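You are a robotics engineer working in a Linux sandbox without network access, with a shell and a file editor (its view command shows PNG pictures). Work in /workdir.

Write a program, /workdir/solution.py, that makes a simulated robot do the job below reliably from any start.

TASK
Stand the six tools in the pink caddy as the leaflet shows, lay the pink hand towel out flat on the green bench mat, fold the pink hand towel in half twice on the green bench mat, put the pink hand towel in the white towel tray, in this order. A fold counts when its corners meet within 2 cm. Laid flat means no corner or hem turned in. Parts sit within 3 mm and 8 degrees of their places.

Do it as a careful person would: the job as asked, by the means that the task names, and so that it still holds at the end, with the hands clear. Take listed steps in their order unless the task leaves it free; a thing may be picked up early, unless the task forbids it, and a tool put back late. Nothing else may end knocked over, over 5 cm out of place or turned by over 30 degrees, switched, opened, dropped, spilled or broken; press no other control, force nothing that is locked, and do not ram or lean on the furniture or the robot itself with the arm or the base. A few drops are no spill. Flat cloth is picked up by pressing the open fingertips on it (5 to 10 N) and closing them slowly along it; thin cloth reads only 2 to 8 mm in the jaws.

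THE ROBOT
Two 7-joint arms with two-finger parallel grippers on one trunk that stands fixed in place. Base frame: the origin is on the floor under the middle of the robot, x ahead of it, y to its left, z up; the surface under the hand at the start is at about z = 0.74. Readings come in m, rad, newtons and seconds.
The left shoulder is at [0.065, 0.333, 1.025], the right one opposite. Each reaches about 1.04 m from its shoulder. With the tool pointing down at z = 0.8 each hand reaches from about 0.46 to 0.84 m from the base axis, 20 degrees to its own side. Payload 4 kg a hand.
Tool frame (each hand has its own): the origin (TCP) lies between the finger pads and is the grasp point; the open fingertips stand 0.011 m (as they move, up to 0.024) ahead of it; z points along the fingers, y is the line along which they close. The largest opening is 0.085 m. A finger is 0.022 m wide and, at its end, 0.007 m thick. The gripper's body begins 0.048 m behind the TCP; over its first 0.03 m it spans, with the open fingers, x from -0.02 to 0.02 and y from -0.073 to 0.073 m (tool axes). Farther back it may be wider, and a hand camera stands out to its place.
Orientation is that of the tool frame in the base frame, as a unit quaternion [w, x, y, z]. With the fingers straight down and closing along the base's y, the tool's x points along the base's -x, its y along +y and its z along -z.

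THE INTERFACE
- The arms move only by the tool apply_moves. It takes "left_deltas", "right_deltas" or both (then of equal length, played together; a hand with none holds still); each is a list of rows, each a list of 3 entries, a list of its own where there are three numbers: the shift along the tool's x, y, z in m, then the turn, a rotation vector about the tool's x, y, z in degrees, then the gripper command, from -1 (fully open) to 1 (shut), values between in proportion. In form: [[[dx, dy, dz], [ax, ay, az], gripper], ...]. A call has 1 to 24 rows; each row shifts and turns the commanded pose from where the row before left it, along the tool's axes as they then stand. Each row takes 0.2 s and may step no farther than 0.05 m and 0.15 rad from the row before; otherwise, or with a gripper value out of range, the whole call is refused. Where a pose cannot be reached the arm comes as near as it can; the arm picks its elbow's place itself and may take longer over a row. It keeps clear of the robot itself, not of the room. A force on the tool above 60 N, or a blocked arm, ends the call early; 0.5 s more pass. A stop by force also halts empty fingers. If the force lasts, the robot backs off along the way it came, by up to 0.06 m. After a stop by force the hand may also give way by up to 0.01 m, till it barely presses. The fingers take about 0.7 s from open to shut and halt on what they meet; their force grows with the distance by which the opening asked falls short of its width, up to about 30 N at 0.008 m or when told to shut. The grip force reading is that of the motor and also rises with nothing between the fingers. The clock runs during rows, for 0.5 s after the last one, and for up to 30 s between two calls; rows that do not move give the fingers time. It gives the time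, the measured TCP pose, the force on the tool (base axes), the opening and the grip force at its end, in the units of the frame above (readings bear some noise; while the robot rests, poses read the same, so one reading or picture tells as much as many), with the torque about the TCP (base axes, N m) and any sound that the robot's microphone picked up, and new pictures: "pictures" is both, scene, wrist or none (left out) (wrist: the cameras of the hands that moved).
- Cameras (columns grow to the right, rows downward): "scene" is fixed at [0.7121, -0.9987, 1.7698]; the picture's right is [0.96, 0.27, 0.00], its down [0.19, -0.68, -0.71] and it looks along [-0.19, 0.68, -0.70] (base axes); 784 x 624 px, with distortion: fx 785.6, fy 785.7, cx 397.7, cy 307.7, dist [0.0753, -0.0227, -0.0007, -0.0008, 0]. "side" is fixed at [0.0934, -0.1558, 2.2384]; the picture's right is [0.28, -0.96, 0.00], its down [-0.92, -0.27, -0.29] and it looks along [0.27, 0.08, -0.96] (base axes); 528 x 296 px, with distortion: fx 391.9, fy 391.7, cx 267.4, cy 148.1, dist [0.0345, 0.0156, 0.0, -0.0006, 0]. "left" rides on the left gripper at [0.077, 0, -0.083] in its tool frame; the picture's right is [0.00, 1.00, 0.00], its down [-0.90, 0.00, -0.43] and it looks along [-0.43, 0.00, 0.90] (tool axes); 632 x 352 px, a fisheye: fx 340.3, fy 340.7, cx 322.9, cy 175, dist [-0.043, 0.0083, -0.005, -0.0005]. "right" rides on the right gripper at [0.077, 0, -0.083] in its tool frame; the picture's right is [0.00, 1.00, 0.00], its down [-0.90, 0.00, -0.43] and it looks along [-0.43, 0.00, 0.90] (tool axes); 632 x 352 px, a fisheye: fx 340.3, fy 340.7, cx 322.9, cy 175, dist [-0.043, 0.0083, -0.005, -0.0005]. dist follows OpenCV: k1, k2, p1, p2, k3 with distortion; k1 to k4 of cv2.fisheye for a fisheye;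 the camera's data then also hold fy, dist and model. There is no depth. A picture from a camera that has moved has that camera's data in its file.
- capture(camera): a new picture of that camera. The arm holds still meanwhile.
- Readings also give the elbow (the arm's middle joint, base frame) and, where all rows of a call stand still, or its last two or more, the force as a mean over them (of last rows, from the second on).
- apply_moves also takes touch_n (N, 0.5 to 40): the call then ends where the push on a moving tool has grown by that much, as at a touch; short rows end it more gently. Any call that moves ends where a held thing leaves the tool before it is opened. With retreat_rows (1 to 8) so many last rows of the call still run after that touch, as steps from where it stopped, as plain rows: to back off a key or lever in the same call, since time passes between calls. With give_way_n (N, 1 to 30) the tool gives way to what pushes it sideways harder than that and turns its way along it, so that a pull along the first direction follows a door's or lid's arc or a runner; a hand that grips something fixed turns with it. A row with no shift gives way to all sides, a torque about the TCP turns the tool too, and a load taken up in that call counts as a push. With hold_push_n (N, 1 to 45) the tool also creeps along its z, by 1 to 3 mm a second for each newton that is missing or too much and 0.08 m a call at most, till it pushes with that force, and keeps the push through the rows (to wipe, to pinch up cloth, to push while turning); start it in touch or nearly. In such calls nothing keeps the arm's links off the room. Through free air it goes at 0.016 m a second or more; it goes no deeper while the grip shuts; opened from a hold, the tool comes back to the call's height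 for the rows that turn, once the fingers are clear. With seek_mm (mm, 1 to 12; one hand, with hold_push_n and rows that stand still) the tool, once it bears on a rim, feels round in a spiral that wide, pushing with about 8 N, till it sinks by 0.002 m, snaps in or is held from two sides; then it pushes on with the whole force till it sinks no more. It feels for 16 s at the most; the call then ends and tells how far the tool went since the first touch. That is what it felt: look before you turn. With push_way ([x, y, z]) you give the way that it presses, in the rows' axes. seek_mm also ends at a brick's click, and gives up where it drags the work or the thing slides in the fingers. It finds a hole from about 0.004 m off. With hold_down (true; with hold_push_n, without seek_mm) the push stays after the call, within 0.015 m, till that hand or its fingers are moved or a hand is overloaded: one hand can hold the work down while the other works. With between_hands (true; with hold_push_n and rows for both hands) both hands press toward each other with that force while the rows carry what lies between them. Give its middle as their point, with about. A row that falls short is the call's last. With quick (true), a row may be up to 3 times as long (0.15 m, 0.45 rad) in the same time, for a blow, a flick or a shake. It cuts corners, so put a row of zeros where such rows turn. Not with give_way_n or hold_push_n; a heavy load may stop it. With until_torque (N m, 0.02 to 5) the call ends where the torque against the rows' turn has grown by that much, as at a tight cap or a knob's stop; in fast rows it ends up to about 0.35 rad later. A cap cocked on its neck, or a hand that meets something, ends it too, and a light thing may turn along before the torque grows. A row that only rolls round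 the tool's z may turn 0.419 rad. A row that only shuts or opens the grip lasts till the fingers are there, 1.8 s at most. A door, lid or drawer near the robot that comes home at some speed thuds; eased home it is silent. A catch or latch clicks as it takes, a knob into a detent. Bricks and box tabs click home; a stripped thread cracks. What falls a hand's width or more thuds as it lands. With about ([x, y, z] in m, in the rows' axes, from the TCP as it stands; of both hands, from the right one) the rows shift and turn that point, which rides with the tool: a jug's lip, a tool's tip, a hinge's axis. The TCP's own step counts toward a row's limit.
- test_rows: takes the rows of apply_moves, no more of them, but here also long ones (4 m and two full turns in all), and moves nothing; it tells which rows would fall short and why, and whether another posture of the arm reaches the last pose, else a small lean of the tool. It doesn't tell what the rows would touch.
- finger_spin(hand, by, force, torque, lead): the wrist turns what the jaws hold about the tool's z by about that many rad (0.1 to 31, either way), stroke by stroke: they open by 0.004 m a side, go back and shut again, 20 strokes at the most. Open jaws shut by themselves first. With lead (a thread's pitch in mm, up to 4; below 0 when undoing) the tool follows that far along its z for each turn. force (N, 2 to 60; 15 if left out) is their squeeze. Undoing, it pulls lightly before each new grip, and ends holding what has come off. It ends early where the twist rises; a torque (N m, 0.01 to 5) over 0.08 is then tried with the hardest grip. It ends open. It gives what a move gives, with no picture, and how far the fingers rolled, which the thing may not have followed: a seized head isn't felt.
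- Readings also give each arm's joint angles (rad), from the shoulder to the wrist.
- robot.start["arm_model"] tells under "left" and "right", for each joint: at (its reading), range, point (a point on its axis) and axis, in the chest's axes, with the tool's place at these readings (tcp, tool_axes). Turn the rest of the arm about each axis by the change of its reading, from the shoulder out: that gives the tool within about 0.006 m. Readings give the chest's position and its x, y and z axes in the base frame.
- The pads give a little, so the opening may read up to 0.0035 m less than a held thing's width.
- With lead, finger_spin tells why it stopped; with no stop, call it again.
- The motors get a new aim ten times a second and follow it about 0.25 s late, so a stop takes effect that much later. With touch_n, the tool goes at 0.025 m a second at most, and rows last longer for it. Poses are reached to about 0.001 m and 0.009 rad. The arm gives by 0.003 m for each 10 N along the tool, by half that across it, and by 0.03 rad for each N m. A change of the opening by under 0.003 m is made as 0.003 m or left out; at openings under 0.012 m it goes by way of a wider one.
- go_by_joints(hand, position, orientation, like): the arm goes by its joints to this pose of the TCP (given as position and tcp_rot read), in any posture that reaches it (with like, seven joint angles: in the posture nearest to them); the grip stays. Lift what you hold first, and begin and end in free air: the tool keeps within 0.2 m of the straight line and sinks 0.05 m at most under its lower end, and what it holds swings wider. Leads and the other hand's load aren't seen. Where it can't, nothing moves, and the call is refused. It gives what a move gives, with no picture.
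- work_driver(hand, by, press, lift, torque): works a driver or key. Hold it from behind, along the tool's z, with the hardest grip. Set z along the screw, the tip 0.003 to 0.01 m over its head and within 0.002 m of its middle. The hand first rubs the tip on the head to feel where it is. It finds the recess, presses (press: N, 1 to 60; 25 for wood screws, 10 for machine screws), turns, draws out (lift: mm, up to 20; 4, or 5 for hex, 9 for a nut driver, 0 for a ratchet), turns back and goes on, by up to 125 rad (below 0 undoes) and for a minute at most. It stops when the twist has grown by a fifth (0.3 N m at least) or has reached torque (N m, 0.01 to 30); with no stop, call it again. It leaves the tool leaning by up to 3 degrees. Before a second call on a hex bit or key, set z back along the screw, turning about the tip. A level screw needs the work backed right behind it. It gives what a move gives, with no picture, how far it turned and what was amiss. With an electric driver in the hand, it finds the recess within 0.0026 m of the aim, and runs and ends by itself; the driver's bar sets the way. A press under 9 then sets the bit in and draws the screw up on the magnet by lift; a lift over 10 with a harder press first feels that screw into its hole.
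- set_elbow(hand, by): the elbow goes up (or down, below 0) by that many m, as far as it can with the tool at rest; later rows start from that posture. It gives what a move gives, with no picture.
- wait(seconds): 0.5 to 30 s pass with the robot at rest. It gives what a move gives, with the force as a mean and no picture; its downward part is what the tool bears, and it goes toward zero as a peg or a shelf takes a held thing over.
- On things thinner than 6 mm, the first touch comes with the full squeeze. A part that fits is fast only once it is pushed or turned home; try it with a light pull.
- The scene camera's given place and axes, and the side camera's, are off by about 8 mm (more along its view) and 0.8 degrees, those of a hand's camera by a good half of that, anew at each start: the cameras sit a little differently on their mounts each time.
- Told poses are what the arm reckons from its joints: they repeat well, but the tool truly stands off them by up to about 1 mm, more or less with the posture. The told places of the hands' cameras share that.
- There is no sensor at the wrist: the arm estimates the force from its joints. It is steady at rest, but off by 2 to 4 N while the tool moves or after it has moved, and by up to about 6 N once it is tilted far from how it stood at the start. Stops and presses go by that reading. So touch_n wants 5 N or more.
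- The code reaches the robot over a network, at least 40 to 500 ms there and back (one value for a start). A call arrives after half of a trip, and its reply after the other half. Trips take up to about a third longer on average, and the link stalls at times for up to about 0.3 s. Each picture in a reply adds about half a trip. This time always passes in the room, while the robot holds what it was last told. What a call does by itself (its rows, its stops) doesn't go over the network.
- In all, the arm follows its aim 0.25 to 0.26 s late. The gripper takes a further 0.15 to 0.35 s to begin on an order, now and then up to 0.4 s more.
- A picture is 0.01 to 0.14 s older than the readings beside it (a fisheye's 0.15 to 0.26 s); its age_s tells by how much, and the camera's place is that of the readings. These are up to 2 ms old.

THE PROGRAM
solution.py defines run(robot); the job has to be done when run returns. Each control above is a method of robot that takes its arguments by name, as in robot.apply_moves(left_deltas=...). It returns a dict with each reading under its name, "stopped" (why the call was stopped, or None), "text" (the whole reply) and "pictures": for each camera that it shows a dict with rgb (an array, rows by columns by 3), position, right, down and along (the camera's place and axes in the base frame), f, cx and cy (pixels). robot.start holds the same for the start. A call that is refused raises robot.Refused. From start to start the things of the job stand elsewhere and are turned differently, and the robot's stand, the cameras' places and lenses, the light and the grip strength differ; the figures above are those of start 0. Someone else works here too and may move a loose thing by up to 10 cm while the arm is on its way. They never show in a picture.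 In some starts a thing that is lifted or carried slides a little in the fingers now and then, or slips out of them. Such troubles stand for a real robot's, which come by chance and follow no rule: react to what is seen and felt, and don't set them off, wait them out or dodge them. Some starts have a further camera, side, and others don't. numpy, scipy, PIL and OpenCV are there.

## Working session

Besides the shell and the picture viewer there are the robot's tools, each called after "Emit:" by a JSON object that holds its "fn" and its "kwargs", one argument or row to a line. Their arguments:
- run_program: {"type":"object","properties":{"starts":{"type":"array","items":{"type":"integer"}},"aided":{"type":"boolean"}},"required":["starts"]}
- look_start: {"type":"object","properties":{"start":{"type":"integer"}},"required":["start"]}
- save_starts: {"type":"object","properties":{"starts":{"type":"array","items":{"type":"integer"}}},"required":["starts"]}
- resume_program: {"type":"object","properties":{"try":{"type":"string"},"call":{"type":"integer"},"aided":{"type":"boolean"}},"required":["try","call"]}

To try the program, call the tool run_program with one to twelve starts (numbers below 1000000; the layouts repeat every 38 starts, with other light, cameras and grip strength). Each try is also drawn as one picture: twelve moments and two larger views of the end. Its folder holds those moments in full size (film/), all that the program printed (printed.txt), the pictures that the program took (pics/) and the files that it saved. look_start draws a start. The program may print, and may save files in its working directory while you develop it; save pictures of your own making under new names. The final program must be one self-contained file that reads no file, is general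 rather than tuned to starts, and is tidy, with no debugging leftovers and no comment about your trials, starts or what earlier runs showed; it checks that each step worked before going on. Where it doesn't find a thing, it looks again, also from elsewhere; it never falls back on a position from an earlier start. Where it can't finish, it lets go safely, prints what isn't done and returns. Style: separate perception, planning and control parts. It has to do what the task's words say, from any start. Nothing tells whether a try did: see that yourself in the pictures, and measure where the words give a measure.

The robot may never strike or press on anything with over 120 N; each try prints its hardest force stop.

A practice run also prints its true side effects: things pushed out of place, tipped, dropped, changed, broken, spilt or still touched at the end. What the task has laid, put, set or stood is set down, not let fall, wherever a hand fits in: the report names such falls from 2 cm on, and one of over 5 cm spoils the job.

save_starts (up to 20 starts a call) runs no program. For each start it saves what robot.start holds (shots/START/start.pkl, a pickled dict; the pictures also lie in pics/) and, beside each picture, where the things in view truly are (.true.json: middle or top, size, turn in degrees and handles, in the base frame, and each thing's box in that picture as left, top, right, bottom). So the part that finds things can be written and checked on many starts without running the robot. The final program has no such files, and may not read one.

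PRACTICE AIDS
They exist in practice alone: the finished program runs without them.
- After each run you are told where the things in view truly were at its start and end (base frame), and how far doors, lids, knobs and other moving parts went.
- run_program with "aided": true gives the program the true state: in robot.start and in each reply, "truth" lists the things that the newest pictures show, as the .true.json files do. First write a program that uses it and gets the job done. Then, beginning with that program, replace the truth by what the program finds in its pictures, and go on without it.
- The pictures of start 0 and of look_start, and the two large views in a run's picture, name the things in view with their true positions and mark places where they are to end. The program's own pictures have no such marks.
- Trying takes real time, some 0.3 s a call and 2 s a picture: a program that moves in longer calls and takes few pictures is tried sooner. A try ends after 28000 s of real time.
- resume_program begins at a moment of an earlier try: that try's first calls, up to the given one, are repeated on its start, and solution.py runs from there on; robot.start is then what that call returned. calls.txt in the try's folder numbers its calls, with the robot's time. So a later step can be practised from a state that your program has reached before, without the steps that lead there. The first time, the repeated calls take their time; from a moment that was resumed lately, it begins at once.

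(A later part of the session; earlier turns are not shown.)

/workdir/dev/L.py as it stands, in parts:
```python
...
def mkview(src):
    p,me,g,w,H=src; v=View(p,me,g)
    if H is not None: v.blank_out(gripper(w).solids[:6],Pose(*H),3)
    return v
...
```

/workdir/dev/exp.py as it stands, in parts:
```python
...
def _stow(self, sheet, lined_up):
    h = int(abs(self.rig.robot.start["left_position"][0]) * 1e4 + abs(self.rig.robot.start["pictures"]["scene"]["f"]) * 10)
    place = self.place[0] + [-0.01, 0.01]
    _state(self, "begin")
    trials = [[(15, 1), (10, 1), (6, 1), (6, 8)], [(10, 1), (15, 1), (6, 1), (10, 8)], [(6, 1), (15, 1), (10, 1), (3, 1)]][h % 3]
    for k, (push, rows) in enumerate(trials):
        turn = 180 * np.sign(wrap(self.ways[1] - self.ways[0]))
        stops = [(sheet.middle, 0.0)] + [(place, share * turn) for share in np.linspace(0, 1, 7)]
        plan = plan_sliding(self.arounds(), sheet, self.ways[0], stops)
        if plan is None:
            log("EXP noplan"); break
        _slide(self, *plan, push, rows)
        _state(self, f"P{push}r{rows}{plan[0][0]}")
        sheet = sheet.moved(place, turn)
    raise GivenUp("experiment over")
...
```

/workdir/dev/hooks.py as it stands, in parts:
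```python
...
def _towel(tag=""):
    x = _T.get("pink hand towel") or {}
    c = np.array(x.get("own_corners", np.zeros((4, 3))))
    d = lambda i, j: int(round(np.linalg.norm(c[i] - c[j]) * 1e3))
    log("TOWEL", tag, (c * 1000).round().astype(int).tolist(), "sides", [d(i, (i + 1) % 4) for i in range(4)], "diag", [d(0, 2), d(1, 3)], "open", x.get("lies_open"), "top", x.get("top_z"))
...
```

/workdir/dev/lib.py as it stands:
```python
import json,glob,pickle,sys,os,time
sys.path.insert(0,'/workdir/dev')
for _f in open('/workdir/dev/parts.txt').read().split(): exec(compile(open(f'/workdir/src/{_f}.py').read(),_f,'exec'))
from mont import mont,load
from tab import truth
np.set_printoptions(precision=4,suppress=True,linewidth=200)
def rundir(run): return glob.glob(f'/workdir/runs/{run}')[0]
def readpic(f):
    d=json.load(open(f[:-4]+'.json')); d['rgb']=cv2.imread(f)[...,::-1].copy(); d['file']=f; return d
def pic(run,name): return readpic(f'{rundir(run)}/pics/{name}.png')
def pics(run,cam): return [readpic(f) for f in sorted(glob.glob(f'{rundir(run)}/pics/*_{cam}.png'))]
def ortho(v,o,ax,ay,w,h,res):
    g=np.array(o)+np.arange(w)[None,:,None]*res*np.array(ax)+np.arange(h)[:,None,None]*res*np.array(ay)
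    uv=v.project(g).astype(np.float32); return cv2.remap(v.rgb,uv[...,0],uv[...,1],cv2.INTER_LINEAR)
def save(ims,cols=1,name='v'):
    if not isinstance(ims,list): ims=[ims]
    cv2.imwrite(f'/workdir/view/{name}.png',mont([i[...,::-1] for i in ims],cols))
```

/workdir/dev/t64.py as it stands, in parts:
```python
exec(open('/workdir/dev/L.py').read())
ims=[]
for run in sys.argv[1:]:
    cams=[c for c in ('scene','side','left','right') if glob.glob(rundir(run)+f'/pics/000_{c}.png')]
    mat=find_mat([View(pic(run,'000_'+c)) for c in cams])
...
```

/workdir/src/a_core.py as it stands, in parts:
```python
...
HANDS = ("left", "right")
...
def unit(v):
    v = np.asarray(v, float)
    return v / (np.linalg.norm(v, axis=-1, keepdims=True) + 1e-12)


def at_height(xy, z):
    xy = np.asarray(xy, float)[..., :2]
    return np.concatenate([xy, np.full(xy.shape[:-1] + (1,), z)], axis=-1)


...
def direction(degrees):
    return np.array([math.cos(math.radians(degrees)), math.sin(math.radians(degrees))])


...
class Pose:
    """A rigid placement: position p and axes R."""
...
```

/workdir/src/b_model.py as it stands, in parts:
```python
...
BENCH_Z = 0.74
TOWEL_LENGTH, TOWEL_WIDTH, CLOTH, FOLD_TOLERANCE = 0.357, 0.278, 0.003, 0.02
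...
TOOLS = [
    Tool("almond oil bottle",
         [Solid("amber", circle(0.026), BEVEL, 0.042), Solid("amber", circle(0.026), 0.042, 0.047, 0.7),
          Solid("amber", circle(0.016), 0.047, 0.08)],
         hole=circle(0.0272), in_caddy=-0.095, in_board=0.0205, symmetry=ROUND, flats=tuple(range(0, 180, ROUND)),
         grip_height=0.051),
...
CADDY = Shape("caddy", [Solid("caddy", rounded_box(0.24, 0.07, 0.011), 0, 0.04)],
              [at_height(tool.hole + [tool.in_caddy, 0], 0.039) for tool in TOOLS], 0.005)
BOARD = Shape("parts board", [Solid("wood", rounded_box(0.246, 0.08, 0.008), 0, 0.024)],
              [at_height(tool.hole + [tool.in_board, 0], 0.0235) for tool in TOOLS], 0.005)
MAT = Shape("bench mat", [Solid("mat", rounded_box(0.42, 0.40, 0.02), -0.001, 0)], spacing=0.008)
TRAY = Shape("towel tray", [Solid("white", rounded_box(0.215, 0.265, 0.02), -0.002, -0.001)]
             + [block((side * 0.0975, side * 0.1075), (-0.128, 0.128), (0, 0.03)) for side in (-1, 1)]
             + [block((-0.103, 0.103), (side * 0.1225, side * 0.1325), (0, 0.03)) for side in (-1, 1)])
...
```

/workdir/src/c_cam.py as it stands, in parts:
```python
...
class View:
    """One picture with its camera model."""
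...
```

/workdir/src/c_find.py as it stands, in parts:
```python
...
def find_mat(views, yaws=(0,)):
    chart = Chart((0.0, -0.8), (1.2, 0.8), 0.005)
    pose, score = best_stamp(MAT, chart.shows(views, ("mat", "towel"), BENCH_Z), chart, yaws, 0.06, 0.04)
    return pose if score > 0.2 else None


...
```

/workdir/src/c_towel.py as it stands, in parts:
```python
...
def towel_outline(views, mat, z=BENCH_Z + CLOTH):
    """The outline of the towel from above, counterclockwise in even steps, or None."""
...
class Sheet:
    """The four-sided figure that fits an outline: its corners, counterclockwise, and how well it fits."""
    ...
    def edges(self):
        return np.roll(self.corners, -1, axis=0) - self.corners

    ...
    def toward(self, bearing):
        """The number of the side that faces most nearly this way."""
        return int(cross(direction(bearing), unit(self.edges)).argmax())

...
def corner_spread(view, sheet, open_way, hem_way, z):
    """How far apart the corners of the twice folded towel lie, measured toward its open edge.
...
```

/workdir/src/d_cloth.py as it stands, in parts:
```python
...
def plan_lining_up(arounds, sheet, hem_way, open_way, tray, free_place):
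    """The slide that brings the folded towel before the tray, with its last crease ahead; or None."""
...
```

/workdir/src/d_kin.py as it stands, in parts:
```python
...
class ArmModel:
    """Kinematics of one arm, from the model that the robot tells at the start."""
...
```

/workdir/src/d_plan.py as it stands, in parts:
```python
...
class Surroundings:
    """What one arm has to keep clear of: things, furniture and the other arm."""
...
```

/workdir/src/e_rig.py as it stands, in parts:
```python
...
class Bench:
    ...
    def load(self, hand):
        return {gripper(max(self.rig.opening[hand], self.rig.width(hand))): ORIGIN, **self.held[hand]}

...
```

```bash
cd /workdir; for f in runs/077_*/log.txt; do echo $f; grep " EXP" $f | cut -c14-; done; grep -A14 -m1 "EXP begin" runs/077_start760000/log.txt | cut -c1-230;  grep -A40 "EXP begin" runs/077_start570000/log.txt | grep -E "hold_push|touch|EXP"| cut -c1-230
```

```text
runs/077_start126197/log.txt
EXP begin +10,-10 +15,-6 +8,-9 z [ 3.  7. 12. 28.] top 41
EXP P15r1r +11,-8 +18,-3 +13,-6 z [ 3.  7. 12. 26.] top 39
EXP P10r1r +15,-9 +21,-4 +18,-7 z [ 3.  7. 12. 26.] top 39
EXP P6r1r +19,-10 +26,-8 +25,-11 z [ 3.  7. 12. 25.] top 40
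EXP P6r8r +22,-9 +30,-7 +28,-11 z [ 3.  7. 12. 26.] top 37
runs/077_start379/log.txt
EXP begin +6,-8 +5,-11 -3,-10 z [ 3. 10. 18. 22.] top 44
runs/077_start380000/log.txt
EXP begin +11,-7 -1,+2 -4,-4 z [ 4. 10. 14. 22.] top 33
EXP P6r1r +14,-9 +3,+0 +1,-7 z [ 4.  9. 14. 22.] top 31
EXP P15r1r +19,-5 +6,+1 +7,-7 z [ 4.  8. 14. 21.] top 44
EXP P10r1r +21,-6 +8,-1 +11,-9 z [ 4.  8. 14. 20.] top 64
EXP P3r1r +23,-4 +11,-1 +16,-10 z [ 4.  8. 14. 20.] top 62
runs/077_start380022/log.txt
EXP begin +8,-17 +13,-6 +0,-4 z [ 7.  8. 16. 28.] top 36
EXP P10r1r +12,-14 +16,-6 +4,-5 z [ 7.  8. 15. 25.] top 34
EXP P15r1r +16,-11 +19,-3 +8,-5 z [ 8.  7. 15. 24.] top 47
EXP P6r1r +18,-9 +24,-5 +6,-7 z [ 8.  7. 17. 24.] top 41
EXP P10r8r +20,-5 +24,+0 +13,-2 z [ 7.  6. 18. 24.] top 50
runs/077_start380026/log.txt
EXP begin +8,-5 +13,-4 +1,-3 z [ 4.  8. 14. 21.] top 33
EXP P6r1r +10,-6 +14,-4 +4,-5 z [ 4.  8. 14. 22.] top 32
EXP P15r1r +13,-4 +18,-1 +10,-5 z [ 4.  8. 14. 23.] top 42
EXP P10r1r +14,-3 +17,+1 +11,-4 z [ 5.  8. 14. 22.] top 50
runs/077_start570000/log.txt
EXP begin +10,-7 +9,-10 -1,-7 z [ 5.  9. 17. 22.] top 35
EXP P10r1r +14,-8 +14,-11 +4,-10 z [ 5.  9. 17. 21.] top 30
EXP P15r1r +17,-7 +17,-11 +8,-12 z [ 5.  8. 17. 22.] top 33
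EXP P6r1r +20,-7 +20,-12 +12,-13 z [ 5.  8. 17. 22.] top 30
EXP P10r8r +23,-5 +25,-11 +19,-14 z [ 5.  8. 17. 22.] top 30
runs/077_start570022/log.txt
EXP begin +13,-8 +11,-6 +6,-7 z [ 4.  9. 15. 23.] top 32
EXP P6r1r +17,-11 +14,-8 +11,-12 z [ 4.  8. 15. 22.] top 31
EXP P15r1r +21,-6 +18,-6 +16,-10 z [ 4.  7. 14. 22.] top 38
EXP P10r1r +23,-4 +21,-4 +20,-10 z [ 4.  7. 14. 21.] top 44
EXP P3r1r +25,-2 +26,-5 +25,-12 z [ 6.  7. 15. 23.] top 42
runs/077_start580144/log.txt
EXP begin +8,-11 +1,-5 -3,+0 z [ 3.  7. 15. 20.] top 37
EXP P6r1r +10,-13 +4,-8 +0,-5 z [ 4.  8. 15. 20.] top 35
EXP P15r1r +13,-12 +6,-6 +3,-3 z [ 3.  8. 14. 19.] top 36
EXP P10r1r +16,-13 +10,-9 +8,-8 z [ 4.  8. 14. 20.] top 36
runs/077_start760000/log.txt
EXP begin +11,-5 +14,-6 +2,-9 z [ 4.  8. 14. 21.] top 33
EXP P6r1r +14,-6 +17,-7 +7,-11 z [ 4.  9. 14. 23.] top 32
EXP P15r1r +17,-4 +22,-4 +13,-10 z [ 4.  8. 13. 23.] top 42
EXP P10r1r +20,-2 +25,-2 +19,-11 z [ 5.  7. 14. 22.] top 37
EXP P3r1r +22,-1 +33,-5 +24,-12 z [ 4.  7. 13. 22.] top 33
runs/077_start760022/log.txt
EXP begin +11,-13 +16,-9 +5,-9 z [ 6.  8. 14. 24.] top 37
EXP P6r1r +14,-14 +18,-10 +9,-10 z [ 6.  8. 13. 22.] top 34
EXP P15r1r +19,-12 +23,-9 +15,-10 z [ 6.  7. 13. 22.] top 37
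EXP P10r1r +22,-10 +27,-8 +18,-9 z [ 6.  7. 13. 21.] top 36
EXP P3r1r +25,-8 +32,-8 +23,-10 z [ 7.  7. 12. 21.] top 33
 238.6   571 EXP begin +11,-5 +14,-6 +2,-9 z [ 4.  8. 14. 21.] top 33
 242.2   573   #93 apply 1  | r [0.4052, -0.3949, 1.0399] e=[ 0.2  0.1 -0.1] [ 0.2 -0.2 -0.1] F=[-0.8, -1.8, 1.2] w=0.0852 gf=0.0  
 245.6   577   #94 go_by   | l [0.4049, 0.2655, 1.04] e=[-0.1  0.5  0. ] [-0.1 -0.1  0.2] F=[0.9, -1.3, 1.1] w=0.0852 gf=0.1  
 253.4   586   #95 go_by   | r [0.5433, 0.0348, 0.9311] e=[-0.2  0.4  0.1] [ 0.2 -0.   0.1] F=[-0.6, -1.0, 0.1] w=0.0852 gf=0.0  
 255.0   589   #96 apply 5  | r [0.5431, 0.0346, 0.8227] e=[-0.4  0.2 -0.3] [ 0.2 -0.  -0. ] F=[-0.2, -0.7, 1.5] w=0.0852 gf=0.0  
 255.9   590   #97 apply 2  | r [0.5429, 0.034, 0.7846] e=[-0.6 -0.4 -0.4] [ 0.2 -0.  -0. ] F=[0.7, 0.6, 1.0] w=0.0852 gf=0.0  
 258.3   598   #98 apply 7 {'touch_n': 8} | r [0.5445, 0.0348, 0.7657] e=[0. 0. 0.] [0. 0. 0.] F=[-1.9, -1.6, 6.3] w=0.0852 gf=0.0 stopped in row 7 (right hand): the force on the tool changed 
 263.7   627   #99 apply 24 {'hold_push_n': 6} | r [0.4551, -0.015, 0.7644] e=[ 0.1  0.  -1.3] [-0.1  0.3  0.2] F=[0.7, -0.1, 6.5] w=0.0856 gf=0.3  
 266.1   641   #100 apply 9 {'hold_push_n': 6} | r [0.4549, -0.0151, 0.7644] e=[-0.1 -0.1 -1.3] [0.2 0.2 0.2] F=[0.5, -0.4, 5.0] w=0.0856 gf=0.2  
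 267.4   646   #101 apply 4  | r [0.454, -0.0161, 0.8222] e=[0. 0. 0.] [0. 0. 0.] F=[0.2, -1.7, -0.5] w=0.0852 gf=0.1  
 267.4   649   #102 capture scene
 267.4   649 EXP P6r1r +14,-6 +17,-7 +7,-11 z [ 4.  9. 14. 23.] top 32
 268.5   650   #103 apply 1  | r [0.454, -0.0159, 0.8217] e=[ 0.   0.2 -0.5] [0. 0. 0.] F=[0.1, -1.7, -0.5] w=0.0852 gf=0.1  
 269.9   652   #104 apply 4  | r [0.4541, -0.015, 0.9117] e=[ 0.1  0.9 -0.5] [-0.1  0.1 -0. ] F=[1.2, 0.0, -0.1] w=0.0852 gf=0.1  
 278.3   662   #105 go_by   | r [0.4554, -0.0148, 0.9314] e=[0.4 0.2 0.4] [-0.2  0.  -0. ] F=[-0.8, -0.7, 1.1] w=0.0852 gf=0.2  
 255.8   628 EXP begin +10,-7 +9,-10 -1,-7 z [ 5.  9. 17. 22.] top 35
 277.1   658   #96 apply 7 {'touch_n': 8} | r [0.5447, 0.0291, 0.7657] e=[0. 0. 0.] [0. 0. 0.] F=[-1.6, -1.6, 4.7] w=0.0853 gf=0.5 stopped in row 7 (right hand): the force on the tool changed 
 278.6   665   #97 apply 4 {'hold_push_n': 10} | r [0.5446, 0.0287, 0.7638] e=[-0.1 -0.4 -1.9] [ 0.2 -0.1 -0. ] F=[-1.8, -1.5, 8.9] w=0.0855 gf=0.8  
 284.2   694   #98 apply 24 {'hold_push_n': 10} | r [0.4549, -0.0135, 0.7617] e=[0. 0. 0.] [0. 0. 0.] F=[0.5, 0.4, 10.0] w=0.0872 gf=4.1  
 287.0   709   #99 apply 9 {'hold_push_n': 10} | r [0.4552, -0.0141, 0.7607] e=[0. 0. 0.] [0. 0. 0.] F=[0.4, -0.3, 9.6] w=0.0876 gf=4.0  
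 288.2   717 EXP P10r1r +14,-8 +14,-11 +4,-10 z [ 5.  9. 17. 21.] top 30
 305.2   741   #107 apply 7 {'touch_n': 8} | r [0.4552, -0.0141, 0.765] e=[0. 0. 0.] [0. 0. 0.] F=[-0.8, -2.3, 6.2] w=0.0853 gf=0.7 stopped in row 7 (right hand): the force on the tool changed 
 306.8   749   #108 apply 4 {'hold_push_n': 15} | r [0.4557, -0.0143, 0.7625] e=[ 0.5 -0.2 -2.5] [ 0.1 -0.2 -0. ] F=[-1.9, -2.8, 13.8] w=0.0855 gf=0.6  
 312.4   781   #109 apply 24 {'hold_push_n': 15} | r [0.4567, -0.0143, 0.7561] e=[0. 0. 0.] [0. 0. 0.] F=[-0.4, -0.3, 12.8] w=0.0881 gf=0.1  
 313.3   786   #110 apply 1 {'hold_push_n': 15} | r [0.4567, -0.0143, 0.7557] e=[0. 0. 0.] [0. 0. 0.] F=[-0.8, 0.6, 14.6] w=0.0881 gf=0.0  
 314.9   794 EXP P15r1r +17,-7 +17,-11 +8,-12 z [ 5.  8. 17. 22.] top 33
 332.2   819   #118 apply 7 {'touch_n': 8} | r [0.4557, -0.0143, 0.7652] e=[0. 0. 0.] [0. 0. 0.] F=[-1.7, -0.4, 5.6] w=0.0855 gf=0.1 stopped in row 7 (right hand): the force on the tool changed 
 337.7   849   #119 apply 24 {'hold_push_n': 6} | r [0.4542, -0.0143, 0.7646] e=[-0.8  0.7 -0.6] [-0.4  0.1  0.2] F=[-0.1, -0.8, 5.3] w=0.0855 gf=1.0  
 338.7   853   #120 apply 1 {'hold_push_n': 6} | r [0.4545, -0.0147, 0.7645] e=[-0.5  0.3 -0.7] [-0.3 -0.  -0. ] F=[0.1, -1.0, 5.3] w=0.0855 gf=0.1  
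 340.1   861 EXP P6r1r +20,-7 +20,-12 +12,-13 z [ 5.  8. 17. 22.] top 30
```

```bash
cd /workdir; cat > dev/t65.py <<'E'
exec(open('/workdir/dev/L.py').read())
ims=[]
for run in sys.argv[1:]:
    P=sorted(pics(run,'left')+pics(run,'right'),key=lambda p:p['file']); hi=[i for i,p in enumerate(P) if p['position'][2]>1.15]
    for p in P[hi[-4]+1:hi[-3]]:
        im=p['rgb'].copy(); cv2.putText(im,run[9:]+' '+os.path.basename(p['file'])[:-4],(5,20),0,0.6,(255,255,0),2); ims.append(im)
    p=P[hi[-3]]; v=View(p); cams=[c for c in ('scene','side','left','right') if glob.glob(rundir(run)+f'/pics/000_{c}.png')]
    mat=find_mat([View(pic(run,'000_'+c)) for c in cams]); s=Sheet(towel_outline([v],mat,BENCH_Z+4*CLOTH))
    im=ortho(v,at_height(s.middle+[0.115,0.09],BENCH_Z+0.012),[0,-1,0],[-1,0,0],632,352,0.0003).astype(float)
    im=np.clip((im-im.mean((0,1)))*1.5+128,0,255).astype(np.uint8); ims.append(im)
save(ims,3,'a')
E
timeout 100 python3 dev/t65.py 075_start379 075_start126197 073_start290 075_start361556; sed -n 95,209p src/c_towel.py
```

```text
    @property
    def angle(self):
        return 180 - wrap(self.going - self.coming)

    @property
    def outward(self):
        return self.coming + wrap(self.going - self.coming) / 2 - 90


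def tips_of(outline):
    def ahead(steps):
        return np.roll(outline, -steps, axis=0)

    before, after = unit(outline - ahead(-10)), unit(ahead(10) - outline)
    turn = np.degrees(np.arctan2(cross(before, after), (before * after).sum(axis=1)))
    peaks = np.flatnonzero((turn >= ndimage.maximum_filter1d(turn, 21, mode="wrap")) & (turn > 30))
    return [Tip(outline[k], heading(ahead(-3)[k] - ahead(-16)[k]), heading(ahead(16)[k] - ahead(3)[k])) for k in peaks]


class Sheet:
    """The four-sided figure that fits an outline: its corners, counterclockwise, and how well it fits."""

    def __init__(self, outline):
        self.outline = outline
        corners = cv2.boxPoints(cv2.minAreaRect((outline * 1000).astype(np.float32))).astype(float) / 1000
        self.corners = corners[::int(np.sign(area_of(corners)))]
        for _ in range(3):
            depths = self.depths(outline)
            nearest = np.abs(depths).argmin(axis=1)
            lines = [self.side_line(k, outline[nearest == k]) for k in range(4)]
            self.corners = np.array([p + u * cross(q - p, v) / cross(u, v)
                                     for (p, u), (q, v) in zip(lines[-1:] + lines, lines)])
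        self.dent = np.abs(self.depths(outline).min(axis=1)).max()
        self.bluntness = np.linalg.norm(self.corners[:, None] - outline, axis=-1).min(axis=1)

    @property
    def edges(self):
        return np.roll(self.corners, -1, axis=0) - self.corners

    @property
    def sides(self):
        return np.linalg.norm(self.edges, axis=1)

    @property
    def middle(self):
        return self.corners.mean(axis=0)

    @property
    def share(self):
        """How much of the towel's face the outline encloses."""
        return area_of(self.outline) / (TOWEL_LENGTH * TOWEL_WIDTH)

    def moved(self, middle, turn):
        return Sheet(middle + (self.outline - self.middle) @ rot("z", turn)[:2, :2].T)

    def depths(self, points):
        """How far inside each of the sides the points lie."""
        return cross(unit(self.edges), points[:, None] - self.corners)

    def side_line(self, k, points):
        """A point on the line that fits the points of a side, and its direction."""
        along = unit(self.edges[k])
        if len(points) < 15:
            return self.corners[k], along
        vx, vy, x, y = cv2.fitLine((points * 1000).astype(np.float32), cv2.DIST_HUBER, 1.0, 0.01, 0.01).ravel()
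        fitted = np.array([vx, vy], float)
        return np.array([x, y], float) / 1000, fitted if abs(fitted @ along) > 0.9 else along

    def toward(self, bearing):
        """The number of the side that faces most nearly this way."""
        return int(cross(direction(bearing), unit(self.edges)).argmax())

    def misfit(self, length, width):
        """How far the sides are, at most, from those of such a rectangle."""
        return min(np.abs(self.sides - np.tile(pair, 2)).max() for pair in ((length, width), (width, length)))

    def is_flat(self, wavy):
        """Whether the figure is that of the open towel; with wavy, a ripple may draw an edge in a little."""
        leeway = 0.0035 * wavy
        return (self.misfit(TOWEL_LENGTH, TOWEL_WIDTH) < 0.01 + leeway and self.dent < 0.008 + leeway
                and self.bluntness.max() < 0.008 and self.share > 0.97)

    def is_folded(self, times):
        """Whether the figure is that of the towel after so many folds."""
        sides, leeway, dent = FOLDED_FIGURES[times]
        return self.misfit(*sides) < leeway and max(self.dent, self.bluntness.max()) < dent


def log_brightness(view, points, z):
    return sample(np.log(view.image.sum(axis=-1) + 10).astype(np.float32), view.project(at_height(points, z)))


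def has_flap(view, sheet, z):
    """Whether edges show in the middle of the towel, as those of a corner that is turned in."""
    chart = Chart(sheet.corners.min(axis=0), sheet.corners.max(axis=0), 0.001)
    edges = ndimage.gaussian_gradient_magnitude(log_brightness(view, chart.xy, z), 1.2) > 0.028
    return (sheet.depths(chart.xy[edges]).min(axis=1, initial=1.0) > 0.035).sum() > 30


def corner_spread(view, sheet, open_way, hem_way, z):
    """How far apart the corners of the twice folded towel lie, measured toward its open edge.

    The top layer ends at the innermost drop in brightness. The bottom one is hidden, but the two are one piece.
    """
    k = sheet.toward(open_way)
    at_end = (sheet.edges[k] @ direction(hem_way)) > 0
    corner, crease = sheet.corners[[(k + 1) % 4, (k + 2) % 4] if at_end else [k, k - 1]]
    outward, inward = unit(corner - crease), unit(sheet.edges[k]) * (-1 if at_end else 1)
    steps, depth = np.arange(-0.05, -0.004, 0.001), np.linalg.norm(corner - crease)
    lines = corner + np.arange(0.008, 0.04, 0.001)[:, None, None] * inward + steps[:, None] * outward
    drop = -ndimage.gaussian_filter(log_brightness(view, lines, z), (2.5, 1.2), order=(0, 1))
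    peaks = (drop > 0.011) & (drop >= ndimage.maximum_filter1d(drop, 5, axis=1))
    top = -np.median(np.where(peaks.any(axis=1), steps[peaks.argmax(axis=1)], 0.0))
    return top + max(0.0, 1.7 * (depth - top - TOWEL_WIDTH / 2))
```

View /workdir/view/a.png

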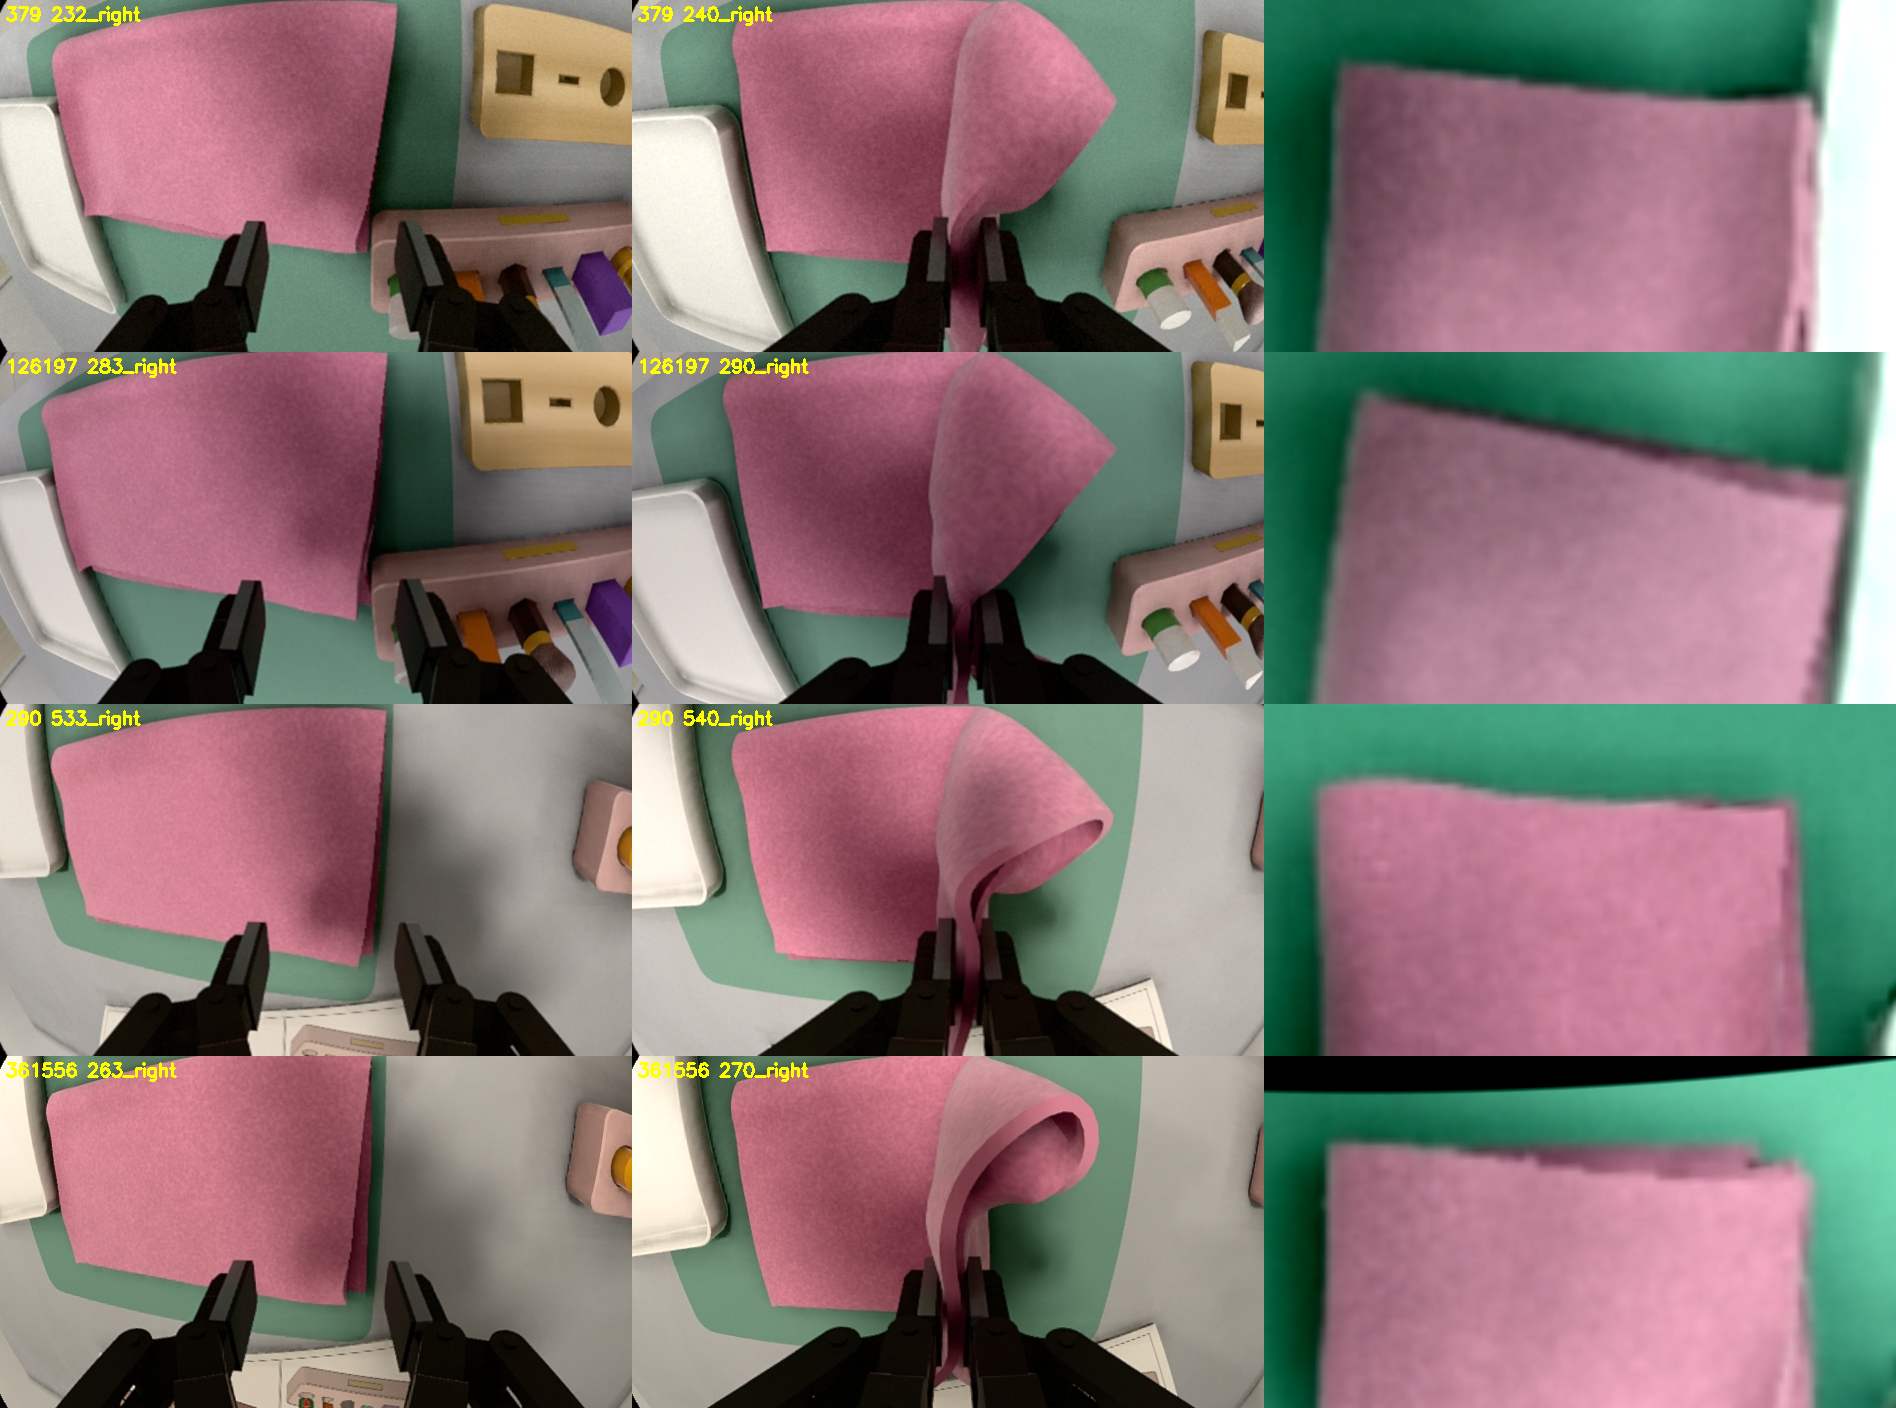

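```bash
cd /workdir; cat dev/t56.py | head -30; cat > dev/t66.py <<'E'
exec(open('/workdir/dev/L.py').read())
SH={s.name:s for s in TOOLS+[CADDY,BOARD,MAT,TRAY]}
start=pickle.load(open('/workdir/shots/700001/start.pkl','rb'))
arms={h:ArmModel(start,h) for h in HANDS}
for run in sys.argv[1:]:
    fs=sorted(glob.glob(rundir(run)+'/d*_towel.pkl'))
    for f in fs:
        d=pickle.load(open(f,'rb')); print(f[-14:],d['ways'],d['truth']['towel tray']['top'],d['place'])
    d=[d for d in (pickle.load(open(f,'rb')) for f in fs) if len(d['ways'])==2][0]
    things={SH[n]:Pose(*P) for n,P in d['things'].items()}
    ar={h:Surroundings(arms[h],things) for h in HANDS}
    t=time.time(); s=Sheet(d['outline']); pl=plan_lining_up(ar,s,*d['ways'],things[TRAY],d['place'][0])
    print(pl[0],time.time()-t)
    for P in pl[1]: print(P.p,round(P.yaw),P.R[:,2])
E
timeout 200 python3 dev/t66.py 077_start126197 077_start379; grep -A14 -m1 "EXP begin" runs/077_start126197/log.txt | cut -c1-200; tail -12 runs/077_start379/log.txt | cut -c1-200
```

```text
exec(open('/workdir/dev/L.py').read())
S=pickle.load(open('/workdir/shots/37/start.pkl','rb'))
arms={h:ArmModel(S,h) for h in HANDS}
things={MAT:upright((0.638,-0.07),0.74,0),CADDY:upright((0.641,0.192),0.74,-89),BOARD:upright((0.507,0.26),0.74,-90),TRAY:upright((0.616,-0.312),0.74,-98)}
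for t in TOOLS: things[t]=socket(t,CADDY,things[CADDY])
ar={h:Surroundings(arms[h],things) for h in HANDS}
c=np.array([[0.449,0.096],[0.422,-0.179],[0.772,-0.218],[0.802,0.058]])
sheet=Sheet(points_along(at_height(c,0.0),np.roll(at_height(c,0.0),-1,axis=0),OUTLINE_STEP)[0][:,:2])
if __name__=='__main__':
    print(things[TOOLS[4]].p, plan_spread_place(things), sheet.sides, sheet.middle)
    t=time.time(); print(plan_folding(ar,sheet,FIRST_FOLDS[0]), time.time()-t)
    k = int((sheet.sides[:2] + sheet.sides[2:]).argmax()); away = wrap(heading(sheet.edges[k] - sheet.edges[k + 2]), 180); fold=FIRST_FOLDS[0]
    for way in (away,away+180):
        for draw in np.arange(0,0.16,0.03):
            place=sheet.middle + (TOWEL_LENGTH / 4 - fold.slide - draw) * direction(way)
            print(round(way),round(draw,2),place.round(3),'first',[bool(plan_turnover(ar,sheet,fold,way,s,draw,0)) for s in ([1,-1],)],'second',[bool(plan_second_fold(ar,sheet_at(place,away,TOWEL_LENGTH/2,TOWEL_WIDTH),way,away+s)) for s in (90,-90)])
d021_towel.pkl [] [0.616, -0.312, 0.744] None
d045_towel.pkl [] [0.616, -0.312, 0.744] (array([ 0.62 , -0.065]), -6)
d069_towel.pkl [-6.666214793890554] [0.617, -0.318, 0.744] (array([ 0.62 , -0.065]), -6)
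d090_towel.pkl [-6.666214793890554, -98.74558325966234] [0.618, -0.325, 0.744] (array([ 0.62 , -0.065]), -6)
right 0.18139076232910156
[ 0.5366 -0.1195  0.763 ] -97 [ 0.  0. -1.]
[ 0.62  -0.065  0.763] -97 [ 0.  0. -1.]
[ 0.62  -0.065  0.763] -67 [ 0.  0. -1.]
[ 0.62  -0.065  0.763] -37 [ 0.  0. -1.]
[ 0.62  -0.065  0.763] -7 [ 0.  0. -1.]
[ 0.62  -0.065  0.763] 23 [ 0.  0. -1.]
[ 0.62  -0.065  0.763] 53 [ 0.  0. -1.]
[ 0.62  -0.065  0.763] 83 [ 0.  0. -1.]
[ 0.6451 -0.0993  0.763 ] 83 [ 0.  0. -1.]
d021_towel.pkl [] [0.616, -0.312, 0.744] None
d045_towel.pkl [] [0.616, -0.312, 0.744] (array([ 0.62 , -0.065]), -6)
d068_towel.pkl [] [0.616, -0.312, 0.744] (array([ 0.62 , -0.065]), -6)
d092_towel.pkl [] [0.616, -0.312, 0.744] (array([ 0.62 , -0.065]), -6)
d116_towel.pkl [-7.619911490758199] [0.616, -0.313, 0.744] (array([ 0.62 , -0.065]), -6)
d137_towel.pkl [-7.619911490758199, -100.17308913990995] [0.616, -0.313, 0.744] (array([ 0.62 , -0.065]), -6)
right 0.17178988456726074
[ 0.5413 -0.1106  0.763 ] 82 [ 0.  0. -1.]
[ 0.62  -0.065  0.763] 82 [ 0.  0. -1.]
[ 0.62  -0.065  0.763] 53 [ 0.  0. -1.]
[ 0.62  -0.065  0.763] 23 [ 0.  0. -1.]
[ 0.62  -0.065  0.763] -6 [ 0.  0. -1.]
[ 0.62  -0.065  0.763] -36 [ 0.  0. -1.]
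[ 0.62  -0.065  0.763] -66 [ 0.  0. -1.]
[ 0.62  -0.065  0.763] -95 [ 0.  0. -1.]
[ 0.6451 -0.0993  0.763 ] -95 [ 0.  0. -1.]
 259.1   649 EXP begin +10,-10 +15,-6 +8,-9 z [ 3.  7. 12. 28.] top 41
 262.5   651   #92 apply 1  | r [0.555, -0.3996, 1.04] e=[0.  0.4 0. ] [-0.2  0.1 -0. ] F=[-2.0, 0.6, 0.5] w=0.0852 gf=0.1  
 265.4   655   #93 go_by   | l [0.5549, 0.2603, 1.0402] e=[-0.1  0.3  0.2] [ 0.1 -0.   0. ] F=[0.9, -1.5, -0.4] w=0.0852 gf=0.1  
 268.7   660   #94 go_by   | r [0.5365, -0.1194, 0.9304] e=[-0.1  0.1 -0.6] [-0.2 -0.1  0.1] F=[-0.3, -2.5, 0.3] w=0.0852 gf=0.1  
 270.3   662   #95 apply 5  | r [0.5364, -0.1194, 0.8229] e=[-0.2  0.1 -0.1] [-0.2  0.   0.2] F=[1.1, -0.6, 1.3] w=0.0852 gf=0.0  
 271.3   664   #96 apply 2  | r [0.5367, -0.1192, 0.7851] e=[0.1 0.3 0.1] [-0.2  0.   0.2] F=[-0.4, -0.2, 1.4] w=0.0852 gf=0.1  
 273.3   671   #97 apply 7 {'touch_n': 8} | r [0.537, -0.1187, 0.7643] e=[0. 0. 0.] [0. 0. 0.] F=[-1.8, -2.7, 8.6] w=0.0857 gf=1.1  
 274.7   677   #98 apply 4 {'hold_push_n': 15} | r [0.5378, -0.1189, 0.7627] e=[ 0.8 -0.2 -1.6] [ 0.  -0.   0.1] F=[-2.6, -3.2, 14.5] w=0.086 gf=1.6  
 280.1   706   #99 apply 24 {'hold_push_n': 15} | r [0.6123, -0.0542, 0.7572] e=[0. 0. 0.] [0. 0. 0.] F=[0.8, 1.4, 14.5] w=0.0881 gf=0.1  
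 282.5   720   #100 apply 9 {'hold_push_n': 15} | r [0.6126, -0.0545, 0.7555] e=[0. 0. 0.] [0. 0. 0.] F=[-0.9, 0.3, 13.4] w=0.0881 gf=0.0  
 283.7   725   #101 apply 3  | r [0.6097, -0.0551, 0.8049] e=[0. 0. 0.] [0. 0. 0.] F=[0.2, -1.1, -0.5] w=0.0852 gf=0.1  
 283.7   727   #102 capture scene
 283.7   727 EXP P15r1r +11,-8 +18,-3 +13,-6 z [ 3.  7. 12. 26.] top 39
 284.7   728   #103 apply 1  | r [0.6099, -0.0552, 0.8051] e=[ 0.2 -0.1  0.2] [-0.  -0.   0.2] F=[0.2, -1.2, -0.3] w=0.0852 gf=0.0  
 286.4   730   #104 apply 5  | r [0.6102, -0.0562, 0.9128] e=[ 0.3 -1.   0.5] [0.1 0.1 0. ] F=[0.1, -0.3, -2.3] w=0.0852 gf=0.1  
 387.5  1003   #136 go_by   | l [0.5638, -0.0655, 1.1374] e=[ 0.1 -0.5  0.1] [-0.  -0.4  0.2] F=[0.3, -0.6, -0.4] w=0.0848 gf=0.0  
 387.5  1005   #137 capture left
 387.5  1005 TOWEL look [[604, -192, 758], [606, -193, 750], [615, -189, 743], [606, -184, 762]] sides [8, 12, 22, 9] diag [19, 15] open 0.27 top 0.784
 387.5  1005 SHEET [[441, -163], [613, -199], [641, -55], [470, -25]] sides [176. 146. 174. 141.] dent 7.0 blunt [ 7. 10.  3.  3.] area 0.253
 387.5  1006 tray [ 0.6145 -0.315   0.74  ] yaw 82.5 z [0. 0. 1.] {'name': 'towel tray', 'top': [0.616, -0.313, 0.744], 'size': [0.209, 0.259], 'yaw': -98.0}
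 387.5  1010   #138 capture scene
 387.5  1010 EXP begin +6,-8 +5,-11 -3,-10 z [ 3. 10. 18. 22.] top 44
 391.5  1013   #139 apply 1  | r [0.555, -0.3997, 1.0401] e=[0.  0.3 0.1] [ 0.2  0.1 -0.1] F=[1.8, -0.9, 1.4] w=0.0852 gf=0.0  
 394.4  1017   #140 go_by   | l [0.5549, 0.2607, 1.04] e=[-0.1  0.7  0. ] [-0.1  0.2  0.2] F=[0.0, -0.3, -0.7] w=0.0848 gf=0.0  
 397.7  1021   #141 go_by   | r [0.5413, -0.1106, 0.9311] e=[0.  0.  0.1] [-0.  -0.2  0.1] F=[2.9, -1.1, 2.4] w=0.0852 gf=0.1  
 397.7  1021 SETBACK time
 397.7  1021 SETBACK time
```

```bash
cd /workdir; sed -n 1,60p src/c_towel.py; cat > dev/t67.py <<'E'
exec(open('/workdir/dev/L.py').read())
def notch(sheet, open_way, side_way):
    k = sheet.toward(open_way)
    at_end = (sheet.edges[k] @ direction(side_way)) > 0
    corner, crease = sheet.corners[[(k + 1) % 4, (k + 2) % 4] if at_end else [k, k - 1]]
    back = unit(crease - corner); out = unit(sheet.edges[k]) * (1 if at_end else -1)
    s, t = np.linalg.solve(np.c_[back, out], (sheet.outline - corner).T)
    near = (t > -0.018) & (s < 0.09)
    steps = np.arange(0.008, 0.06, 0.001)
    reach = lambda a, b: np.array([t[near & (s > x + a) & (s < x + b)].max(initial=-0.018) for x in steps])
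    rise = reach(0.0, 0.007) - reach(-0.007, -0.003) - 0.0
    i = rise[6:].argmax() + 6
    return steps[i] * 1e3, rise[i] * 1e3
rows=[]
for f in sorted(glob.glob('/workdir/runs/06[89]_*/d*_towel.pkl')+glob.glob('/workdir/runs/07[027]_*/d*_towel.pkl')):
    d=pickle.load(open(f,'rb'))
    if len(d.get('ways',[]))!=2: continue
    c=np.array(d['truth']['pink hand towel']['own_corners'])[:,:2]; tr=1e3*max(np.linalg.norm(a-b) for a in c for b in c)
    if tr>60: continue
    s=Sheet(d['outline']); v=mkview(d['view']); h,o=d['ways']
    rows.append((tr,f.split('/')[-2][:12]+f[-15:-10],1e3*corner_spread(v,s,o,h,BENCH_Z+4*CLOTH),s.dent*1e3,notch(s,o,h),notch(s,o,h+180),np.ptp(c@direction(o))*1e3))
U={'073_start290':(29,180),'075_start379':(33,180),'075_start126197':(26,180),'075_start580144':(24,180),'075_start361556':(19.8,180),'075_start359121':(15,180),'075_start215742':(18.7,180),'075_start695107':(12,180),'075_start638918':(17.5,180),'075_start507370':(17,180),'073_start33':(19.6,0),'073_start293':(19,180),'073_start36':(14,0),'073_start30':(11,0)}
for run,(tr,h) in U.items():
    cams=[c for c in ('scene','side','left','right') if glob.glob(rundir(run)+f'/pics/000_{c}.png')]
    mat=find_mat([View(pic(run,'000_'+c)) for c in cams])
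    P=sorted(pics(run,'left')+pics(run,'right'),key=lambda p:p['file']); P=[p for p in P if p['position'][2]>1.15][-2:]
    for j,p in enumerate(P):
        cam=p['file'].split('_')[-1][:-4]; v=View(p,None,View(pics(run,cam)[0]).grey)
        s=Sheet(towel_outline([v],mat,BENCH_Z+4*CLOTH))
        rows.append((tr,'U'+run+'_%d'%j,1e3*corner_spread(v,s,90,h,BENCH_Z+4*CLOTH),s.dent*1e3,notch(s,90,h),notch(s,90,h+180),0))
for r in sorted(rows):
    if r[0]>18.5 or r[2]>17 or r[1][0]=='U' or any(n[0]>19 and n[1]>2.5 for n in r[4:6]): print('%.0f %s est %.0f dent %.1f hem %.0f/%.1f other %.0f/%.1f along %.0f'%(r[0],r[1],r[2],r[3],*r[4],*r[5],r[6]))
print(len(rows))
E
timeout 250 python3 dev/t67.py
```

```text
# ---------------------------------------------------------------- the towel's outline

OUTLINE_STEP = 0.002
TOWEL_COLOURS = ("towel", "washed-out towel")

# After one fold and after two: the sides of the outline, how far they may be off, and how deep a dent may be.
FOLDED_FIGURES = {1: ((TOWEL_WIDTH + 0.004, TOWEL_LENGTH / 2 - 0.003), 0.012, 0.014),
                  2: ((TOWEL_LENGTH / 2 + 0.002, TOWEL_WIDTH / 2), 0.019, 0.022)}


def towel_outline(views, mat, z=BENCH_Z + CLOTH):
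    """The outline of the towel from above, counterclockwise in even steps, or None."""
    chart = bench_chart(mat, 0.001)
    mask = cv2.GaussianBlur(chart.shows(views, TOWEL_COLOURS, z), (0, 0), 1.0) > 0.5
    contours, _ = cv2.findContours(mask.astype(np.uint8), cv2.RETR_EXTERNAL, cv2.CHAIN_APPROX_NONE)
    if not contours:
        return None
    outline = ndimage.gaussian_filter1d(chart.place(max(contours, key=cv2.contourArea)[:, 0]), 1.5, axis=0, mode="wrap")
    if abs(area_of(outline)) < 0.004:
        return None
    outline = np.r_[outline, outline[:1]][::int(np.sign(area_of(outline)))]
    along = np.r_[0, np.cumsum(np.linalg.norm(np.diff(outline, axis=0), axis=1))]
    steps = np.arange(0, along[-1], OUTLINE_STEP)
    return np.stack([np.interp(steps, along, outline[:, k]) for k in range(2)], axis=1)


def edge_offset(view, points, outward, z):
    """How far outward of the points the towel ends, or None where the view does not show it."""
    steps = np.arange(-0.035, 0.035, 0.0005)
    lines = at_height(points[:, None] + steps[:, None] * outward, z)
    towel = np.max([view.shows(colour, lines) for colour in TOWEL_COLOURS], axis=0)
    inside, outside = (ndimage.uniform_filter1d(share, 8, axis=1) for share in (towel, view.covers(lines) - towel))
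    clarity = inside[:, :-8] + outside[:, 8:]
    found = steps[4:-4][clarity.argmax(axis=1)][clarity.max(axis=1) > 1.6]
    return float(np.median(found)) if len(found) >= 4 else None


def corner_offset(view, corner, endward, sideward, inset, z):
    """How far a corner of the towel lies from where it is expected, or None.

    The end's edge is measured about the inset from the side; the side's edge near the corner, if it is in view.
    """
    spread = np.linspace(-1, 1, 17)[:, None]
    beyond = edge_offset(view, corner - (inset + 0.01 + 0.02 * spread) * sideward, endward, z)
    if beyond is None:
        return None
    side = corner + (beyond - 0.035 + 0.025 * spread) * endward
    beside = edge_offset(view, side, sideward, z)
    if beside is None and view.covers(at_height(side + 0.012 * sideward, z)).mean() < 0.5:
        beside = 0.0
    return None if beside is None else beyond * endward + beside * sideward


def clings_to_fingers(view, hand, opening):
    """Whether the hand's own camera shows cloth on an open finger's pad, brighter than the tint it sheds there."""
    light, cloth = view.image.max(axis=-1), view.match("towel") > 0.5
    if not cloth.any():
        return False
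11 U073_start30_0 est 6 dent 3.9 hem 59/0.5 other 38/1.1 along 0
11 U073_start30_1 est 0 dent 5.9 hem 14/0.8 other 50/0.6 along 0
12 U075_start695107_0 est 0 dent 4.8 hem 14/2.8 other 54/-0.1 along 0
12 U075_start695107_1 est 3 dent 4.8 hem 59/0.3 other 14/0.6 along 0
12 072_start249/d131 est 17 dent 4.9 hem 23/0.8 other 56/0.4 along 12
12 072_start253/d143 est 17 dent 3.3 hem 16/1.1 other 44/0.6 along 10
14 U073_start36_0 est 6 dent 3.3 hem 52/0.5 other 36/0.9 along 0
14 U073_start36_1 est 0 dent 2.9 hem 14/0.7 other 33/0.6 along 0
15 U075_start359121_0 est 6 dent 4.2 hem 14/1.1 other 14/1.9 along 0
15 U075_start359121_1 est 6 dent 4.4 hem 14/3.8 other 19/3.6 along 0
17 068_start137/d268 est 15 dent 4.2 hem 19/3.4 other 18/0.2 along 16
17 U075_start507370_0 est 2 dent 4.2 hem 14/2.3 other 14/0.8 along 0
17 U075_start507370_1 est 6 dent 5.2 hem 34/0.7 other 14/1.1 along 0
18 U075_start638918_0 est 6 dent 6.7 hem 14/6.1 other 59/0.2 along 0
18 U075_start638918_1 est 0 dent 3.2 hem 14/0.4 other 16/1.0 along 0
18 068_start118/d272 est 44 dent 4.9 hem 30/0.8 other 14/0.3 along 18
19 U075_start215742_0 est 6 dent 5.8 hem 14/3.5 other 57/0.5 along 0
19 U075_start215742_1 est 11 dent 5.3 hem 14/5.8 other 52/0.5 along 0
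19 U073_start293_0 est 0 dent 6.7 hem 14/3.0 other 14/2.7 along 0
19 U073_start293_1 est 0 dent 2.8 hem 14/2.4 other 17/1.1 along 0
19 068_start126/d275 est 21 dent 4.7 hem 32/0.6 other 23/0.4 along 17
20 U073_start33_0 est 7 dent 3.3 hem 29/0.2 other 41/0.3 along 0
20 U073_start33_1 est 10 dent 4.1 hem 19/3.2 other 58/0.1 along 0
20 U075_start361556_0 est 9 dent 7.4 hem 18/6.4 other 58/0.3 along 0
20 U075_start361556_1 est 7 dent 2.7 hem 15/2.9 other 35/0.6 along 0
20 069_start168/d377 est 20 dent 4.8 hem 17/3.2 other 14/1.3 along 19
20 069_start170/d285 est 16 dent 5.2 hem 18/4.0 other 14/0.4 along 20
20 069_start166/d263 est 18 dent 4.5 hem 14/4.3 other 14/0.4 along 20
21 070_start215/d238 est 15 dent 11.0 hem 14/12.3 other 14/0.5 along 18
24 U075_start580144_0 est 16 dent 5.1 hem 14/6.0 other 53/0.9 along 0
24 U075_start580144_1 est 18 dent 4.9 hem 21/6.5 other 50/0.9 along 0
24 069_start163/d235 est 11 dent 5.1 hem 15/4.5 other 17/1.0 along 14
25 072_start248/d145 est 13 dent 5.0 hem 14/0.7 other 58/0.3 along 15
26 072_start248/d132 est 12 dent 5.0 hem 17/1.4 other 43/0.7 along 15
26 U075_start126197_0 est 10 dent 5.4 hem 27/5.1 other 47/0.6 along 0
26 U075_start126197_1 est 11 dent 9.0 hem 15/1.3 other 28/8.8 along 0
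27 070_start194/d229 est 21 dent 4.2 hem 15/3.5 other 40/1.0 along 22
27 068_start126/d442 est 17 dent 5.5 hem 15/7.7 other 14/1.0 along 21
28 068_start126/d423 est 16 dent 11.3 hem 23/8.9 other 14/-0.3 along 21
29 U073_start290_0 est 5 dent 5.1 hem 29/6.1 other 58/0.7 along 0
29 U073_start290_1 est 9 dent 7.0 hem 30/0.7 other 25/7.5 along 0
30 068_start126/d411 est 16 dent 5.7 hem 20/4.9 other 53/2.2 along 22
33 U075_start379_0 est 8 dent 5.0 hem 56/0.6 other 42/1.4 along 0
33 U075_start379_1 est 18 dent 7.9 hem 14/3.7 other 37/8.9 along 0
37 072_start240/d122 est 47 dent 4.8 hem 28/1.1 other 14/1.3 along 25
161
```

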